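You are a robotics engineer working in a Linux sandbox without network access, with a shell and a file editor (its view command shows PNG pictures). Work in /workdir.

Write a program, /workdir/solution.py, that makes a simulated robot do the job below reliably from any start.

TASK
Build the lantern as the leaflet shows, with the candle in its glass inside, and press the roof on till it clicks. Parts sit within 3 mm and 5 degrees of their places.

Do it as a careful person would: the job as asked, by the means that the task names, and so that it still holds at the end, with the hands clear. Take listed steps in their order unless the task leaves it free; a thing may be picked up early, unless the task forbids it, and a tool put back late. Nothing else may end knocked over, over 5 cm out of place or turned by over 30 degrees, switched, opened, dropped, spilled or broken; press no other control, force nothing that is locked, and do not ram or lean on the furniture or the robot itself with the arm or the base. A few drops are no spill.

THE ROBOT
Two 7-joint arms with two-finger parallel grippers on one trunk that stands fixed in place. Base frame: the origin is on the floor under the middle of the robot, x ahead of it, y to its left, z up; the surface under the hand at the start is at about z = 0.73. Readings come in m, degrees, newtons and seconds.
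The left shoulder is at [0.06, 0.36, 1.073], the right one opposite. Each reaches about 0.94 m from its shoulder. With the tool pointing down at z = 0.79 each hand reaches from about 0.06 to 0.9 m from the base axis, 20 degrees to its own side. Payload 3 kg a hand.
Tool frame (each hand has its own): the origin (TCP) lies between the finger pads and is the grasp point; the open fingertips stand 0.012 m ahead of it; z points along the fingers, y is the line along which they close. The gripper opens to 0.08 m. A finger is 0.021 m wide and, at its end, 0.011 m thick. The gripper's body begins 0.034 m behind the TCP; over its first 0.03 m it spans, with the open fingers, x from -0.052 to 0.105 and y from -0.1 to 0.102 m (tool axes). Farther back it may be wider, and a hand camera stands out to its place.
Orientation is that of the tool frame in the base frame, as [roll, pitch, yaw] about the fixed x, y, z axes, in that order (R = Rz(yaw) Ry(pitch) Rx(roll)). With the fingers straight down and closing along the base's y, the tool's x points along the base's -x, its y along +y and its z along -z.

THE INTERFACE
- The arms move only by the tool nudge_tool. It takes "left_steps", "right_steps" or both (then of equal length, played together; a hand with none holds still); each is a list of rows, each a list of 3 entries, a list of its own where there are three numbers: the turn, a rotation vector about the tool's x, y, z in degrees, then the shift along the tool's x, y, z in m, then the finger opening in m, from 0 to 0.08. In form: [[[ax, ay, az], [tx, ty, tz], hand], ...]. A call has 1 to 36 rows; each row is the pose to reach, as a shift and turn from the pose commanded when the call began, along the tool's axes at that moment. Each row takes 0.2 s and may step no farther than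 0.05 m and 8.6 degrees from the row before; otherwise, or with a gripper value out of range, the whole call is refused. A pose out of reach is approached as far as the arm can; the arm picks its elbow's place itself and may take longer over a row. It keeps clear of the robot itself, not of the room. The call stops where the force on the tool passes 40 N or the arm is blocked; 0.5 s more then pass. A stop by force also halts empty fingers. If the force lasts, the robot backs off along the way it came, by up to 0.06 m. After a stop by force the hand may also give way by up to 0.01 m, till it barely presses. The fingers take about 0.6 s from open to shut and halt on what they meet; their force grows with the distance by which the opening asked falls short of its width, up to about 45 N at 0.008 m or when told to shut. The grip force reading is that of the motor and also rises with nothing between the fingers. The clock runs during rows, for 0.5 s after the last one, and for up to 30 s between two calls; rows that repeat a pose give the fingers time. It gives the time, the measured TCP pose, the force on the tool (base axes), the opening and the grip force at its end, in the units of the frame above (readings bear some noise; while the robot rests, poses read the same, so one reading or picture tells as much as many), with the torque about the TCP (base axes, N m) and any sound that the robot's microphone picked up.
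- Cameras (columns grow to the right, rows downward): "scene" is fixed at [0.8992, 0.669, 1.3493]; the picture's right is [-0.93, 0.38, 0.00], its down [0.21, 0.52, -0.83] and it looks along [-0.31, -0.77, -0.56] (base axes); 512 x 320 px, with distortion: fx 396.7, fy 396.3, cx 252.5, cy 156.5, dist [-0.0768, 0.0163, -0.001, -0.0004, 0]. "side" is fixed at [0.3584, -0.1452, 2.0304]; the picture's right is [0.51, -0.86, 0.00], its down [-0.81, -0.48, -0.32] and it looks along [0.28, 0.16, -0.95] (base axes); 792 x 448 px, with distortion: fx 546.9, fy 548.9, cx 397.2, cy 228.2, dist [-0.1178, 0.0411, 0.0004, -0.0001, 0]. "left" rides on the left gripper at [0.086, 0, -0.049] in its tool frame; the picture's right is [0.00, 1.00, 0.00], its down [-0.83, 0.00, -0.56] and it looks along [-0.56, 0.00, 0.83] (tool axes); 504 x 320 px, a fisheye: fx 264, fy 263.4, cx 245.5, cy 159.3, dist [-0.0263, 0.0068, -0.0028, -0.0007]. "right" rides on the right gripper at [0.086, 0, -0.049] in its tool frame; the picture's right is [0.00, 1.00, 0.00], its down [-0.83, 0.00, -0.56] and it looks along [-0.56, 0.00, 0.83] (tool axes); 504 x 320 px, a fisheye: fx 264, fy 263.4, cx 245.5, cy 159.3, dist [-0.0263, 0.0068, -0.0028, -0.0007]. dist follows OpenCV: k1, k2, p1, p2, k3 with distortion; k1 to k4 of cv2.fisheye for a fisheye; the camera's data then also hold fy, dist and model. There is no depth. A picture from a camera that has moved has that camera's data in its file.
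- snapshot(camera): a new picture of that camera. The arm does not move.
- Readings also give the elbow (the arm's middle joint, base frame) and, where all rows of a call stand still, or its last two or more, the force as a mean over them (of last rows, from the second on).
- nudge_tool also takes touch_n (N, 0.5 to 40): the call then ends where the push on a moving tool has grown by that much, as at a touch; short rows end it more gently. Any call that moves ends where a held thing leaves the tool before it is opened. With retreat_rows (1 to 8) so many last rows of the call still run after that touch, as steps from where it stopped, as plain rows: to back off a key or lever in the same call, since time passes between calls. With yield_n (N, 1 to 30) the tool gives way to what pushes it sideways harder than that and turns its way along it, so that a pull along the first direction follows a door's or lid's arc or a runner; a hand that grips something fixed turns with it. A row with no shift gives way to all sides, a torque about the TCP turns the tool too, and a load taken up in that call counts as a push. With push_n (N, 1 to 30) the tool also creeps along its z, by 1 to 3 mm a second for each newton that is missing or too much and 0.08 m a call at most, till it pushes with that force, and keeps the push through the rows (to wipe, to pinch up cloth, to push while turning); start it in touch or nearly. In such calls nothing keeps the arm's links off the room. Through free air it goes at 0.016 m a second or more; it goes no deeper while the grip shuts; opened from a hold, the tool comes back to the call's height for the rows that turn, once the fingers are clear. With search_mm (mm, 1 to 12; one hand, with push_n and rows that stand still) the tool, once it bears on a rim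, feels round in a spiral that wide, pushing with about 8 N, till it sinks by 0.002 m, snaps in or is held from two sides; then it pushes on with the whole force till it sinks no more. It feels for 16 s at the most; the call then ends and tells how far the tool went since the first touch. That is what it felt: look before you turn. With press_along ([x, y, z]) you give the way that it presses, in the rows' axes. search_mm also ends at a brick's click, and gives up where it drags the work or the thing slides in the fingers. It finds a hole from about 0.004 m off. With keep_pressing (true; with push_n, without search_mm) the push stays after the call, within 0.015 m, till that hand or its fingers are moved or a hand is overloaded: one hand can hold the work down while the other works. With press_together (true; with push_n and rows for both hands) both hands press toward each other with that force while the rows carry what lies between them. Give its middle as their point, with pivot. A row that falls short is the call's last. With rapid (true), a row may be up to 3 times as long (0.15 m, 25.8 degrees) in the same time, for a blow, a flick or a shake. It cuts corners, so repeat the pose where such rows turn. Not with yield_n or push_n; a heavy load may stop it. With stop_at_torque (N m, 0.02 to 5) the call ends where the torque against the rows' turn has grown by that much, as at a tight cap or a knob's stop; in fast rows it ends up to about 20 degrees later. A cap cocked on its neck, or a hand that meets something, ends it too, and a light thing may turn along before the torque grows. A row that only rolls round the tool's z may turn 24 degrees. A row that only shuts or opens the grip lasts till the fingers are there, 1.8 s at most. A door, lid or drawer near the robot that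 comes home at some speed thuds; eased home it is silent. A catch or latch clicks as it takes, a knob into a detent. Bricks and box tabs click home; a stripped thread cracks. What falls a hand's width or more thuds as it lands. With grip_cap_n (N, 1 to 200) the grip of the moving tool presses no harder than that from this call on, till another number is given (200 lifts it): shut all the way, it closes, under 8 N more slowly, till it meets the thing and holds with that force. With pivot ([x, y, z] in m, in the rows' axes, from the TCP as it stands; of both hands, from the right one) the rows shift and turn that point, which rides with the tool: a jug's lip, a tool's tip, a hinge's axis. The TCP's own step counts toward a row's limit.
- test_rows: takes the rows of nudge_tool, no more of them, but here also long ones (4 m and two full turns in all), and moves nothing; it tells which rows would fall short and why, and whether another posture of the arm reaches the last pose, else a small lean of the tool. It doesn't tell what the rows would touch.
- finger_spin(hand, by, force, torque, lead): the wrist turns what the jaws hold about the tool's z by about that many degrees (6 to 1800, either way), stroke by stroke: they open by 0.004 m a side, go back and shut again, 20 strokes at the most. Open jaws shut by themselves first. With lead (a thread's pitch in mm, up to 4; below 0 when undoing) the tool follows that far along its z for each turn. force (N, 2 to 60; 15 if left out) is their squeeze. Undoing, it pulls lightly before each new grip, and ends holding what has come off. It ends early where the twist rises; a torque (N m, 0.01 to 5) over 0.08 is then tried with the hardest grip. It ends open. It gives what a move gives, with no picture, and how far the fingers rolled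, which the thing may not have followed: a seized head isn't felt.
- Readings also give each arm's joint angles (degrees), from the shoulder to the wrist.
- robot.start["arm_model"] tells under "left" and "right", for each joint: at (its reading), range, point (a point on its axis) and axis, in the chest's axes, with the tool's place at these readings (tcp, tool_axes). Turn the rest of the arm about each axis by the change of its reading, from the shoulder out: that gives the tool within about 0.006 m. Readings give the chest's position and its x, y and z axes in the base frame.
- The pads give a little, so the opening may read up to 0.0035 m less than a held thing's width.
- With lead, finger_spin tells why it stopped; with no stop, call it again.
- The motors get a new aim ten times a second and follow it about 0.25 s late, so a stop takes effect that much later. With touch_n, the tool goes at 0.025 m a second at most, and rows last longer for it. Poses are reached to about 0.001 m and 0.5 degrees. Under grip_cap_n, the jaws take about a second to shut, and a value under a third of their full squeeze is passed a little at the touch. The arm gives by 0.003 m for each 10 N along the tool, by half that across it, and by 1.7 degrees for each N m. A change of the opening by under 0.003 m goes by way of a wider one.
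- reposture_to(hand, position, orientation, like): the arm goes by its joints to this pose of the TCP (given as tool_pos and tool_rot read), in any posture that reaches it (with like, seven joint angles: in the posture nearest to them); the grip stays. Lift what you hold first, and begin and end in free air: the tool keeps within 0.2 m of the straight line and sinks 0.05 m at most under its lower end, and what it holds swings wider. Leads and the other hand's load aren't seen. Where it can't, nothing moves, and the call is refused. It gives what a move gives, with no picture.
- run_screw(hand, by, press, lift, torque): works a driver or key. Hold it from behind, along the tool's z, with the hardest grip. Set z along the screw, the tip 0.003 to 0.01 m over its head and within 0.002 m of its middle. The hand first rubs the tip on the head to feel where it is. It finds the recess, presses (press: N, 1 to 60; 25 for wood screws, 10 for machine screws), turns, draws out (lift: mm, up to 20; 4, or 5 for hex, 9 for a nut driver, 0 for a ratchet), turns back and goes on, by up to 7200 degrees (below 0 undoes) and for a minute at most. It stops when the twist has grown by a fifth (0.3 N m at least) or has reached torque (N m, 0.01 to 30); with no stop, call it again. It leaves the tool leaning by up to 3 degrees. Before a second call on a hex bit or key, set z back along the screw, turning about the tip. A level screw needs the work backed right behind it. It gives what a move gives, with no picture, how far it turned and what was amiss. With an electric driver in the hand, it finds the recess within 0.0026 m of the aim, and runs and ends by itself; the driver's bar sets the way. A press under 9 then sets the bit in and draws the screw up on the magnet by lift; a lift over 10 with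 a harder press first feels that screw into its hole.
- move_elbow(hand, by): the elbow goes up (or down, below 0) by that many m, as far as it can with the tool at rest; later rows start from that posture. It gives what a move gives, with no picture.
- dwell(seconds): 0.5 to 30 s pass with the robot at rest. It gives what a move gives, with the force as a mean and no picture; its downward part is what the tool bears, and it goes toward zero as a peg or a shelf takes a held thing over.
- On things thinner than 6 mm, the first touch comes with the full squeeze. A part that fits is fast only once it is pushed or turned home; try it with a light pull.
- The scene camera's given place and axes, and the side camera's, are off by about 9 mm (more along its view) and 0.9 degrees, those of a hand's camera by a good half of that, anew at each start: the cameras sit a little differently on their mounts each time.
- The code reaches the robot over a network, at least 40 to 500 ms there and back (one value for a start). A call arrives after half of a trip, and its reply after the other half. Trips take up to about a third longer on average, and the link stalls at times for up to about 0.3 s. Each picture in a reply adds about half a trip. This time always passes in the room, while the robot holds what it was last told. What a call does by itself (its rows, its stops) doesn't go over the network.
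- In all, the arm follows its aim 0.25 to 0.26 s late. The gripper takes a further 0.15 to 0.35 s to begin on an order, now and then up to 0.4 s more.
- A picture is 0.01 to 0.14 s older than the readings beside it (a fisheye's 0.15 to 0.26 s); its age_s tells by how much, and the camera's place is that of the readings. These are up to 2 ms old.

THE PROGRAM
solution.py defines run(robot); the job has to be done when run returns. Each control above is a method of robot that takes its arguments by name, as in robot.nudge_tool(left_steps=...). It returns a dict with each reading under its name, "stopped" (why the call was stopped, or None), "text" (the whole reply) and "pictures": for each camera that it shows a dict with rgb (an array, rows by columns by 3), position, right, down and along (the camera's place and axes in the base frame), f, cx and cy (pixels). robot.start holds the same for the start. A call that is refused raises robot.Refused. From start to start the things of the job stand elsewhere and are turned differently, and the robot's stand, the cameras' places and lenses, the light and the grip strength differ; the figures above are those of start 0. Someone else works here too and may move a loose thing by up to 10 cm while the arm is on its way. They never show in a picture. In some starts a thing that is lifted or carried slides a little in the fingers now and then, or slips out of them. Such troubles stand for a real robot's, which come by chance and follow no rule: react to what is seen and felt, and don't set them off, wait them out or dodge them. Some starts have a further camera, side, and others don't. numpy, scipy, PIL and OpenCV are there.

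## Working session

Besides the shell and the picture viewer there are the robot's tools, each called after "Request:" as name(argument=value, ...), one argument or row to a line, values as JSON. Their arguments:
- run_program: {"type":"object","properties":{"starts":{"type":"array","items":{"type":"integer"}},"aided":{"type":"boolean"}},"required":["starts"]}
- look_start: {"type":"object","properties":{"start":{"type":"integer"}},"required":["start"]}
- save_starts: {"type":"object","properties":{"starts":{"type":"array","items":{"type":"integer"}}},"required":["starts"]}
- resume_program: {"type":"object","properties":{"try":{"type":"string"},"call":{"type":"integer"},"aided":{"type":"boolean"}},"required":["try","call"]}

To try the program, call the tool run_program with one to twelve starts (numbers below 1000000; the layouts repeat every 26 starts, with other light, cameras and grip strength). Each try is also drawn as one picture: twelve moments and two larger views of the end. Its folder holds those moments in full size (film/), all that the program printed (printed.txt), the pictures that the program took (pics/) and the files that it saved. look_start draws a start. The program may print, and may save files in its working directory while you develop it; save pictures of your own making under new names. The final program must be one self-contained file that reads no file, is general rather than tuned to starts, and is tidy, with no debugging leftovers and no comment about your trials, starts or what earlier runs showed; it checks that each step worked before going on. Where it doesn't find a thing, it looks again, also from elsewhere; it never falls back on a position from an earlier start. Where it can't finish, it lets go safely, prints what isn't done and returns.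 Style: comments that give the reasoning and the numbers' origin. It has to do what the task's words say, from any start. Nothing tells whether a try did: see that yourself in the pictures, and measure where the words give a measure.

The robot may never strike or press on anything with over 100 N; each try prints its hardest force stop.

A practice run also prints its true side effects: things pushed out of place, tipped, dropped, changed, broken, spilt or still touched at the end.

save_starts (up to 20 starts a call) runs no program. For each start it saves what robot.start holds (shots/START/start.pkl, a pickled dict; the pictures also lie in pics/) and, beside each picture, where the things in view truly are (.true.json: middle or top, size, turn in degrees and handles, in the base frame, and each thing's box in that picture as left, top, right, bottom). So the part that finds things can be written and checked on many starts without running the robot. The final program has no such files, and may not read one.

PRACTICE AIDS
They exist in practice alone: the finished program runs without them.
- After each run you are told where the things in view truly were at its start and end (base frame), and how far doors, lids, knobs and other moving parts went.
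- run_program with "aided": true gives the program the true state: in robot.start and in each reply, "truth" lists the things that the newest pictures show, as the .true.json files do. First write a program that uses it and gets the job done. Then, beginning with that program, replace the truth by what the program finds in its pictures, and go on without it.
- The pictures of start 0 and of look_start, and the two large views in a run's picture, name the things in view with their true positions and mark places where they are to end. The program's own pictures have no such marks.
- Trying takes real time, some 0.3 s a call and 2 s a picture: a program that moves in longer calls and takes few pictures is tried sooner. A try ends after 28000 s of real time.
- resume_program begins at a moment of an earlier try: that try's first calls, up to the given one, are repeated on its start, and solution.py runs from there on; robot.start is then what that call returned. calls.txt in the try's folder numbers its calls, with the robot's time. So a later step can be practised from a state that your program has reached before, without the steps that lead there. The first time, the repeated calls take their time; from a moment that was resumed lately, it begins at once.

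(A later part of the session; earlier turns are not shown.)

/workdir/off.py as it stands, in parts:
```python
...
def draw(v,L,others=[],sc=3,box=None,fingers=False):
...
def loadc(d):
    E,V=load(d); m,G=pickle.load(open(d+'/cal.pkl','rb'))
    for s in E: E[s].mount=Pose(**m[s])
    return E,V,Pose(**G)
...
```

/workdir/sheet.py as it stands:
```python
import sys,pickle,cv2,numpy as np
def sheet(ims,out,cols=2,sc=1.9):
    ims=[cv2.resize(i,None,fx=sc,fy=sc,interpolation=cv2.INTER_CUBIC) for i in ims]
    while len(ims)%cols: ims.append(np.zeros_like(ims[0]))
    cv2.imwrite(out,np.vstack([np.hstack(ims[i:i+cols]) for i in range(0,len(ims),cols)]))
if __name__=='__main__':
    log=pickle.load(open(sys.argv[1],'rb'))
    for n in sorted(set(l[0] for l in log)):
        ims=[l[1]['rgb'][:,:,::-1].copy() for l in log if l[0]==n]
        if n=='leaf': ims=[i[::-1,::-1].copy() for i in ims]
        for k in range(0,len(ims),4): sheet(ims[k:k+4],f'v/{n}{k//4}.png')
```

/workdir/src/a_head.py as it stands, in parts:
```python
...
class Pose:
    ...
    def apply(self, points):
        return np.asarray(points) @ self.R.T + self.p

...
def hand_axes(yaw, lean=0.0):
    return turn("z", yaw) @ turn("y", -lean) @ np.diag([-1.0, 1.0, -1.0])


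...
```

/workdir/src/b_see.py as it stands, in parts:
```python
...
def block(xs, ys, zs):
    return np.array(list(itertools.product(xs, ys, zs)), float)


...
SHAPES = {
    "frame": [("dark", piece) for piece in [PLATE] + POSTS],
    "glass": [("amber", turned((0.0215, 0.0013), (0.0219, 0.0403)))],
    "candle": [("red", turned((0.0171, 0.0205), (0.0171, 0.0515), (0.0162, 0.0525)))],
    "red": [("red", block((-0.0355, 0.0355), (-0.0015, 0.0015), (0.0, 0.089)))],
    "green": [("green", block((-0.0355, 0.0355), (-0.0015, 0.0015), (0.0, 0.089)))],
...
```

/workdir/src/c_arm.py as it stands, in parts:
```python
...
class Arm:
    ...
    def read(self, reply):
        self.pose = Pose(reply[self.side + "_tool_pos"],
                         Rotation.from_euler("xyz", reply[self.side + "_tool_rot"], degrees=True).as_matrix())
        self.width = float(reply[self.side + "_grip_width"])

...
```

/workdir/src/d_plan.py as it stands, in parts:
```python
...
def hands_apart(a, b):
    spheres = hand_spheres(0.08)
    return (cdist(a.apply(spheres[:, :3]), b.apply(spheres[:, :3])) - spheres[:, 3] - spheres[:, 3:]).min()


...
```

Request:
run_program(
  starts=[33,19,18,1],
  aided=true,
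)

```text
start 33: the program ran to its end; ended at 536 s after 291 calls; force stops 0; side effects: none; picture: runs/016_start33/film.png
truly, at the start (base frame, m): amber votive glass middle [0.651, -0.226, 0.759], turned 146.0 degrees; striped votive candle middle [0.778, -0.196, 0.77], turned 135.0 degrees; lantern pane middle [0.715, 0.317, 0.783], turned 0.0 degrees; lantern pane middle [0.715, 0.217, 0.783], turned 0.0 degrees; lantern pane middle [0.715, 0.267, 0.783], turned 0.0 degrees; lantern pane middle [0.715, 0.167, 0.783], turned 0.0 degrees; lantern roof middle [0.837, 0.002, 0.77], turned -9.0 degrees; lantern frame middle [0.68, 0.03, 0.79], turned -90.0 degrees; lantern board middle [0.735, 0.03, 0.743], turned -90.0 degrees
truly, at the end (base frame, m): amber votive glass middle [0.65, -0.172, 0.761], turned 179.0 degrees; striped votive candle middle [0.778, -0.196, 0.77], turned 135.0 degrees; lantern pane middle [0.715, 0.317, 0.783], turned 0.0 degrees; lantern pane middle [0.715, 0.217, 0.783], turned 0.0 degrees; lantern pane middle [0.715, 0.267, 0.783], turned 0.0 degrees; lantern pane middle [0.715, 0.167, 0.783], turned 0.0 degrees; lantern roof middle [0.837, 0.002, 0.77], turned -9.0 degrees
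  ! 72 left hand out of reach, approached as far as the arm can: row 8 (row 8: the arm would meet the other arm; shor
  @ 72 Looking again: the left arm fell short
  ! 118 left hand out of reach, approached as far as the arm can: row 8 (row 8: the arm would meet the other arm; shor
  @ 118 Looking again: the left arm fell short
  ! 161 left hand out of reach, approached as far as the arm can: row 8 (row 8: the arm would meet the other arm; shor
  @ 161 Looking again: the left arm fell short
  ! 203 left hand out of reach, approached as far as the arm can: row 8 (row 8: the arm would meet the other arm; shor
  @ 203 Looking again: the left arm fell short
  ! 247 left hand out of reach, approached as far as the arm can: row 7 (row 7: the arm would meet the other arm; shor
  @ 247 Looking again: the left arm fell short
  ! 288 heard: thud
  ! 288 stopped in row 8 (right hand): the held thing left the tool; the commanded pose is now the measured one
  @ 288 Looking again: the right arm stopped: stopped in row 8 (right hand): the held thing left the tool; the commanded pose is now the measured one
Not in place: glass, candle, red pane, red pane, green pane, green pane, roof
t 535.6 cpu 95

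start 19: the program ran to its end; ended at 129 s after 69 calls; force stops 0; side effects: lantern glass is still touched; picture: runs/016_start19/film.png
truly, at the start (base frame, m): amber votive glass middle [0.617, -0.025, 0.756], turned -78.0 degrees; striped votive candle middle [0.638, -0.135, 0.77], turned -144.0 degrees; lantern pane middle [0.765, 0.217, 0.783], turned 0.0 degrees; lantern pane middle [0.765, 0.117, 0.783], turned 0.0 degrees; lantern pane middle [0.765, 0.167, 0.783], turned 0.0 degrees; lantern pane middle [0.765, 0.067, 0.783], turned 0.0 degrees; lantern roof middle [0.879, -0.087, 0.77], turned -77.0 degrees; lantern frame middle [0.73, -0.07, 0.79], turned -90.0 degrees
truly, at the end (base frame, m): amber votive glass middle [0.629, -0.034, 0.938], turned -81.0 degrees; striped votive candle middle [0.638, -0.135, 0.77], turned -144.0 degrees; lantern pane middle [0.765, 0.217, 0.783], turned 0.0 degrees; lantern pane middle [0.765, 0.117, 0.783], turned 0.0 degrees; lantern pane middle [0.765, 0.167, 0.783], turned 0.0 degrees; lantern pane middle [0.765, 0.067, 0.783], turned 0.0 degrees; lantern roof middle [0.879, -0.087, 0.77], turned -77.0 degrees; lantern frame middle [0.73, -0.07, 0.79], turned -90.0 degrees; lantern board middle [0.785, -0.07, 0.743], turned -90.0 degrees
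  ! 63 left hand out of reach, approached as far as the arm can: row 10 (row 10: the arm would meet the other arm; sh
  @ 63 Looking again: the left arm fell short
  ! 64 right hand out of reach, approached as far as the arm can: row 6 (row 6: the arm would meet the other arm; sho
Looking again: the right arm fell short
  ! 65 right hand out of reach, approached as far as the arm can: row 2 (row 2: the arm would meet the other arm; sho
Looking again: the right arm fell short
  ! 66 right hand out of reach, approached as far as the arm can: row 2 (row 2: the arm would meet the other arm; sho
Looking again: the right arm fell short
  ! 67 right hand out of reach, approached as far as the arm can: row 2 (row 2: the arm would meet the other arm; sho
Looking again: the right arm fell short
  ! 68 right hand out of reach, approached as far as the arm can: row 2 (row 2: the arm would meet the other arm; sho
Looking again: the right arm fell short
  ! 69 right hand out of reach, approached as far as the arm can: row 2 (row 2: the arm would meet the other arm; sho
(most recent call last):
  File "solution.py", line 976, in run
    try: _run0(_Spy(robot))
         ~~~~~^^^^^^^^^^^^^
  File "solution.py", line 918, in run
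    job.let_go()
    ~~~~~~~~~~^^
  File "solution.py", line 965, in g
    try: return f(self, *a, **k)
                ~^^^^^^^^^^^^^^^
  File "solution.py", line 893, in let_go
    self.travel(arm, pick.raised(0.025), load=0.1)
    ~~~~~~~~~~~^^^^^^^^^^^^^^^^^^^^^^^^^^^^^^^^^^^
  File "solution.py", line 594, in travel
    arm.go(*way, goal, opening=opening)
    ~~~~~~^^^^^^^^^^^^^^^^^^^^^^^^^^^^^
  File "solution.py", line 508, in go
    raise Setback("the %s arm fell short" % self.side)
<run_path>.Setback: the right arm fell short

t 129.0 cpu 33

start 18: the program ran to its end; ended at 624 s after 314 calls; force stops 0; side effects: none; picture: runs/016_start18/film.png
truly, at the start (base frame, m): amber votive glass middle [0.709, 0.182, 0.759], turned 110.0 degrees; striped votive candle middle [0.76, -0.058, 0.77], turned -116.0 degrees; lantern pane middle [0.815, 0.367, 0.783], turned 0.0 degrees; lantern pane middle [0.815, 0.267, 0.783], turned 0.0 degrees; lantern pane middle [0.815, 0.317, 0.783], turned 0.0 degrees; lantern pane middle [0.815, 0.217, 0.783], turned 0.0 degrees; lantern roof middle [0.857, -0.051, 0.77], turned 79.0 degrees; lantern frame middle [0.78, 0.08, 0.79], turned -90.0 degrees
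truly, at the end (base frame, m): amber votive glass middle [0.714, 0.251, 0.759], turned 145.0 degrees; striped votive candle middle [0.76, -0.058, 0.77], turned -116.0 degrees; lantern pane middle [0.815, 0.367, 0.783], turned 0.0 degrees; lantern pane middle [0.815, 0.267, 0.783], turned 0.0 degrees; lantern pane middle [0.815, 0.317, 0.783], turned 0.0 degrees; lantern pane middle [0.815, 0.217, 0.783], turned 0.0 degrees; lantern roof middle [0.857, -0.051, 0.77], turned 79.0 degrees; door middle [0.1, -0.572, 0.999], turned to 0.0 degrees (shut 0.0, open 100.0)
truly, parts that move: door turns from 0 (shut) to 100 (open) degrees: 0 at the start, 0 to 0 on the way, 0 at the end
  > 48 set_aside glass[708.9,181.9,738.9]y0.0t0.0 left s9.9 pick y-20 l15 put y-0 [715.0,250.0,739.0]y0.0t0.0
  ! 76 right hand out of reach, approached as far as the arm can: row 11 (row 11: the arm would meet the other arm; s
  @ 76 Looking again: the right arm fell short
  ! 121 right hand out of reach, approached as far as the arm can: row 11 (row 11: the arm would meet the other arm; s
  @ 121 Looking again: the right arm fell short
  ! 164 right hand out of reach, approached as far as the arm can: row 10 (row 10: the arm would meet the other arm; s
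  @ 164 Looking again: the right arm fell short
  ! 211 right hand out of reach, approached as far as the arm can: row 10 (row 10: the arm would meet the other arm; s
  @ 211 Looking again: the right arm fell short
  @ 247 Looking again: the glass is no longer where it was
  > 272 set_aside glass[724.6,177.6,739.0]y-0.0t0.0 left s8.4 pick y-15 l30 put y-0 [715.0,250.0,739.0]y0.0t0.0
  ! 307 right hand out of reach, approached as far as the arm can: row 10 (row 10: the arm would meet the other arm; s
  @ 307 Looking again: the right arm fell short
Not in place: glass, candle, red pane, red pane, green pane, green pane, roof
t 624.0 cpu 101

start 1: the program ran to its end; ended at 408 s after 236 calls; force stops 0; side effects: lantern glass is still touched; picture: runs/016_start1/film.png
truly, at the start (base frame, m): amber votive glass middle [0.7, -0.199, 0.759], turned 40.0 degrees; striped votive candle middle [0.832, 0.007, 0.77], turned -44.0 degrees; lantern pane middle [0.765, 0.317, 0.783], turned 0.0 degrees; lantern pane middle [0.765, 0.217, 0.783], turned 0.0 degrees; lantern pane middle [0.765, 0.267, 0.783], turned 0.0 degrees; lantern pane middle [0.765, 0.167, 0.783], turned 0.0 degrees; lantern roof middle [0.819, -0.21, 0.77], turned 136.0 degrees; lantern frame middle [0.73, 0.03, 0.79], turned -90.0 degrees; lantern board middle [0.785, 0.03, 0.743], turned -90.0 degrees
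truly, at the end (base frame, m): amber votive glass middle [0.499, -0.42, 0.985], turned 46.0 degrees; striped votive candle middle [0.832, 0.007, 0.77], turned -44.0 degrees; lantern pane middle [0.765, 0.317, 0.783], turned 0.0 degrees; lantern pane middle [0.765, 0.217, 0.783], turned 0.0 degrees; lantern pane middle [0.765, 0.267, 0.783], turned 0.0 degrees; lantern pane middle [0.765, 0.167, 0.783], turned 0.0 degrees; lantern roof middle [0.819, -0.21, 0.77], turned 136.0 degrees
  ! 63 stopped in row 4 (right hand): the held thing left the tool; the commanded pose is now the measured one
  @ 63 Looking again: the right arm stopped: stopped in row 4 (right hand): the held thing left the tool; the commanded pose is now the measured one
  ! 103 left hand out of reach, approached as far as the arm can: row 8 (row 8: the arm would meet the other arm; shor
  @ 103 Looking again: the left arm fell short
  ! 147 left hand out of reach, approached as far as the arm can: row 8 (row 8: the arm would meet the other arm; shor
  @ 147 Looking again: the left arm fell short
  ! 202 left hand out of reach, approached as far as the arm can: row 8 (row 8: the arm would meet the other arm; shor
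  @ 202 Looking again: the left arm fell short
  ! 204 stopped in row 2 (right hand): the held thing left the tool; the commanded pose is now the measured one
Looking again: the right arm stopped: stopped in row 2 (right hand): the held thing left the tool; the commanded pose is now the measured one
  @ 235 Looking again: the glass is not to be seen
Not in place: glass, candle, red pane, red pane, green pane, green pane, roof
t 408.1 cpu 82
```

```bash
cd /workdir && for s in 33 19 18; do grep -m1 -B4 "would meet" runs/016_start$s/trace.txt | cut -c1-420; grep -m1 "== insert" runs/016_start$s/trace.txt; done; echo; grep -B5 -A6 "left the tool; the c.*\]" runs/016_start1/trace.txt | cut -c1-250;  grep -B3 -A3 "left the tool; the c.*\]" runs/016_start33/trace.txt | cut -c1-250
```

```text
      69 r 127.0 [ 650.9 -226.3  782.5] F [-0.5, -0.1, 0.3] w 0.043 21.8  
      70 r 128.3 [ 650.2 -226.3  805.8] F [-1.0, 1.4, -0.4] w 0.043 22.0  glass[650,-226,782]y146t0
      71 r 131.2 [679.1  29.9 915. ] F [1.2, 0.5, -1.4] w 0.0426 21.9  glass[679,30,891]y144t0
== line_up 131.2  glass   
      72 l 133.7 [ 552.3  201.4 1035.5] F [0.1, -0.7, -0.1] w 0.0801 0.1 ['left hand out of reach, approached as far as the arm can: row 8 (row 8: the arm would meet the other arm; short by 0.025 m and 4.0 degrees)'] glass[680,29,892]y144t0
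== insert 74.7 glass[650.9,-225.9,739.0]y0.0t0.0 right s15.0 pick y0 l0 put y-0 [680.0,30.0,764.0]y-0.1t0.0 
      60 r 115.7 [609.1 -25.2 777.5] F [-0.1, 0.8, -0.8] w 0.0419 25.7  
      61 r 116.9 [609.6 -25.1 799.4] F [-0.1, -0.2, -0.8] w 0.0419 25.0  glass[617,-25,778]y-78t19
      62 r 119.3 [730.8 -71.2 915.1] F [-0.2, -0.4, -0.7] w 0.0419 25.2  glass[732,-71,892]y-77t1
== line_up 119.3  glass   
      63 l 121.9 [ 595.7  106.5 1038.6] F [0.6, -0.3, 0.9] w 0.08 0.1 ['left hand out of reach, approached as far as the arm can: row 10 (row 10: the arm would meet the other arm; short by 0.028 m and 3.0 degrees)'] glass[732,-71,891]y-77t1
== insert 71.4 glass[623.6,-24.9,736.2]y0.2t18.8 right s13.1 pick y0 l19 put y-0 [730.1,-70.1,764.0]y-0.1t0.0 
      73 l 151.4 [715.9 250.2 782.5] F [-0.4, -0.1, -0.6] w 0.043 24.1  
      74 l 152.8 [715.9 250.1 803.8] F [-0.4, -0.1, -0.5] w 0.043 23.5  glass[716,250,780]y130t0
      75 l 155.5 [780.5  78.9 914.2] F [0.7, 0.8, -0.9] w 0.043 23.6  glass[781,79,891]y126t0
== line_up 155.5  glass   
      76 r 158.5 [ 634.1 -107.1 1038.5] F [1.0, -0.7, -0.5] w 0.0798 0.1 ['right hand out of reach, approached as far as the arm can: row 11 (row 11: the arm would meet the other arm; short by 0.041 m and 5.0 degrees)'] 
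== insert 134.9 glass[715.0,250.0,739.0]y0.0t0.0 left s14.9 pick y5 l0 put y-0 [780.1,80.0,764.0]y-0.0t0.0 

      58 r 106.2 [ 700.4 -198.8  804.7] F [0.3, 0.2, -0.2] w 0.0577 0.1  
      59 r 107.8 [ 700.6 -199.4  784.4] F [0.2, -0.4, -0.3] w 0.0577 0.0  
      60 r 108.8 [ 700.2 -198.7  783.3] F [0.0, -0.3, -0.3] w 0.0577 0.1  
      61 r 111.0 [ 700.1 -198.7  783.3] F [-0.1, -0.3, 1.0] w 0.0422 23.4  glass[700,-199,759]y41t0
      62 r 112.1 [ 699.5 -198.9  805.6] F [-0.7, 0.1, -0.1] w 0.0431 0.5  glass[699,-199,780]y41t0
      63 r 113.3 [ 699.2 -201.2  869.7] F [0.0, -2.0, 0.7] w 0.0168 0.0 ['stopped in row 4 (right hand): the held thing left the tool; the commanded pose is now the measured one'] glass[700,-201,759]y47t0
SETBACK the right arm stopped: stopped in row 4 (right hand): the held thing left the tool; the commanded pose is now the measured one
== let_go 113.3
== release 113.3 
      64 r 114.9 [ 698.1 -198.4  868.7] F [0.5, -0.6, -1.0] w 0.0288 0.1  
      65 r 116.0 [ 698.9 -199.2  913.5] F [-0.1, -0.5, -0.2] w 0.0288 0.1  
== survey 116.0 1
--
== line_up 336.2  glass   
      202 l 338.4 [ 584.7  214.  1034.4] F [-0.6, 0.3, 0.8] w 0.08 0.1 ['left hand out of reach, approached as far as the arm can: row 8 (row 8: the arm would meet the other arm; short by 0.038 m and 6.0 degrees)'] glass[728,34,890]y47t0
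SETBACK the left arm fell short
== let_go 338.4
      203 r 341.4 [ 699.  -199.3  807.4] F [-0.3, 0.0, 1.8] w 0.0419 22.5  glass[699,-199,779]y46t0
      204 r 342.2 [ 698.3 -199.5  806.8] F [-0.3, 0.6, -0.9] w 0.0245 0.0 ['stopped in row 2 (right hand): the held thing left the tool; the commanded pose is now the measured one'] glass[699,-199,759]y46t0
== let_go 342.2
      205 r 344.7 [ 701.5 -200.8  808.1] F [0.1, -0.3, -0.2] w 0.0004 0.1  
      206 r 345.7 [ 700.1 -199.9  808.2] F [-0.6, 0.6, -0.2] w 0.0004 0.0  
      207 r 349.0 [ 699.8 -199.3  775.2] F [0.2, 0.0, 0.3] w 0.0004 0.0 ["stopped in row 13 (right hand): the force on the tool changed by as much as was asked; the commanded pose now lies on the row's line, as far along as the tool got"] glass[699,-
== release 349.0 
      208 r 350.6 [ 699.8 -199.3  775.3] F [0.2, -0.2, 0.2] w 0.0094 0.0  
      285 r 524.1 [ 650.  -223.2  782.9] F [0.4, -1.1, -1.2] w 0.0579 0.1  
      286 r 526.0 [ 650.1 -223.5  782.8] F [-0.1, 0.0, 0.2] w 0.0419 21.4  
      287 r 527.3 [ 650.  -223.4  805.1] F [-0.1, 0.1, -0.3] w 0.0419 22.0  glass[650,-223,781]y135t0
      288 r 529.6 [662.9 -97.  915.9] F [0.1, 1.7, -0.9] w 0.0 17.4 ['heard: thud', 'stopped in row 8 (right hand): the held thing left the tool; the commanded pose is now the measured one'] glass[650,-172,761]y179t90
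SETBACK the right arm stopped: stopped in row 8 (right hand): the held thing left the tool; the commanded pose is now the measured one
== let_go 529.6
== release 529.6 
```

```bash
cd /workdir && cat > t10.py <<'EOF'
exec(open('off.py').read())
for a,b,y in (((.5523,.2014,1.0355),(.679,.03,.915),-41),((.5957,.1065,1.0386),(.7308,-.0712,.915),-42),((.6341,-.1071,1.0385),(.7805,.079,.914),40),((.5847,.214,1.0344),(.73,.03,.915),-39)):
    A,B=Pose(a,hand_axes(y,14)),Pose(b,hand_axes(0)); print(hands_apart(A,B), [np.linalg.norm(A.apply([0,0,-z])-B.apply([0,0,-w])).round(3) for z,w in((0,.1),(0,.2),(.07,.2),(.1,.1))])
EOF
python t10.py; sed -n 70,74p runs/016_start33/calls.txt | cut -c1-300; grep -n "test_rows" old/*.py | head -5; grep "fit [a-z]* 2 " runs/016_start*/trace.txt | cut -c1-200 | head
```

```text
0.10055110331074507 [np.float64(0.214), np.float64(0.227), np.float64(0.23), np.float64(0.264)]
0.11107547770655496 [np.float64(0.224), np.float64(0.236), np.float64(0.24), np.float64(0.275)]
0.12449359161393089 [np.float64(0.238), np.float64(0.249), np.float64(0.253), np.float64(0.287)]
0.12172715480907245 [np.float64(0.235), np.float64(0.248), np.float64(0.251), np.float64(0.283)]
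70 128.3 s nudge_tool
71 131.2 s nudge_tool
72 133.7 s nudge_tool
73 137.2 s nudge_tool
74 138.3 s nudge_tool
```

View /workdir/runs/016_start33/film.png

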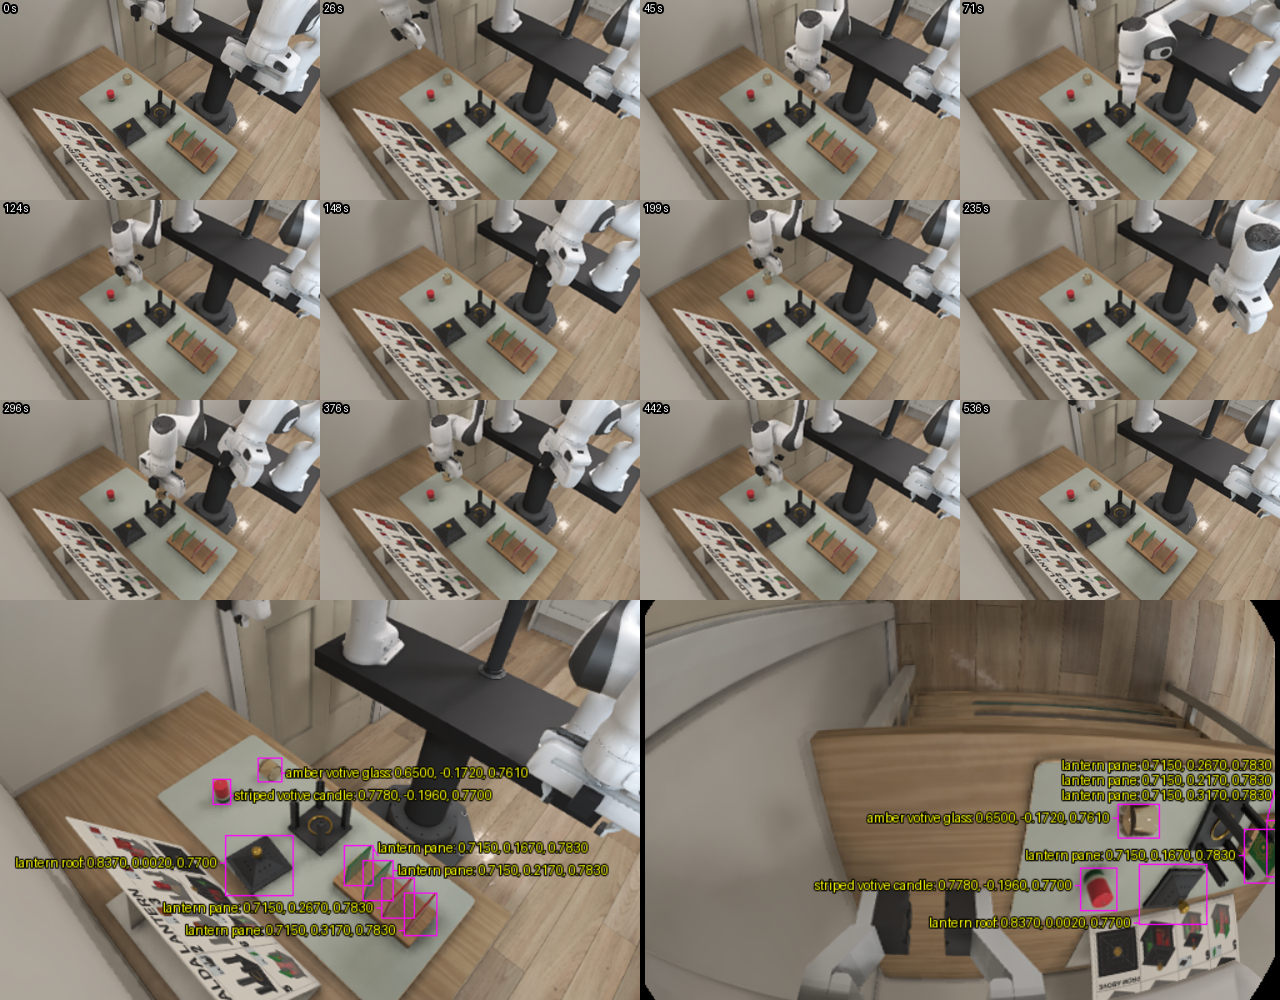

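```bash
cd /workdir && grep -n "rack" old/*.py t*.py | head -5; cat > t11.py <<'EOF'
exec(open('off.py').read())
E,V,F=loadc('runs/014_start21')
for dx,dy,h in ((.05,.105,.018),):
    SHAPES['rack']=[('brass',block((-dx,dx),(-dy,dy),(0,h)))]
    P=F@Pose([.035,.212,0]); ims=[draw(v,[('rack',P)],sc=3,box=200) for v in V[:3]+V[9:10]]
sheet(ims,'v/a.png',2,1)
EOF
python t11.py
```

```text
t3.py:50:                D[f'rack {j}'].append([*(G.apply([0,0,.0445])-PP.p-[0,0,.0445])*1e3,G.yaw,np.degrees(G.R[1,2]),q,int(d.split('start')[1]),i])
```

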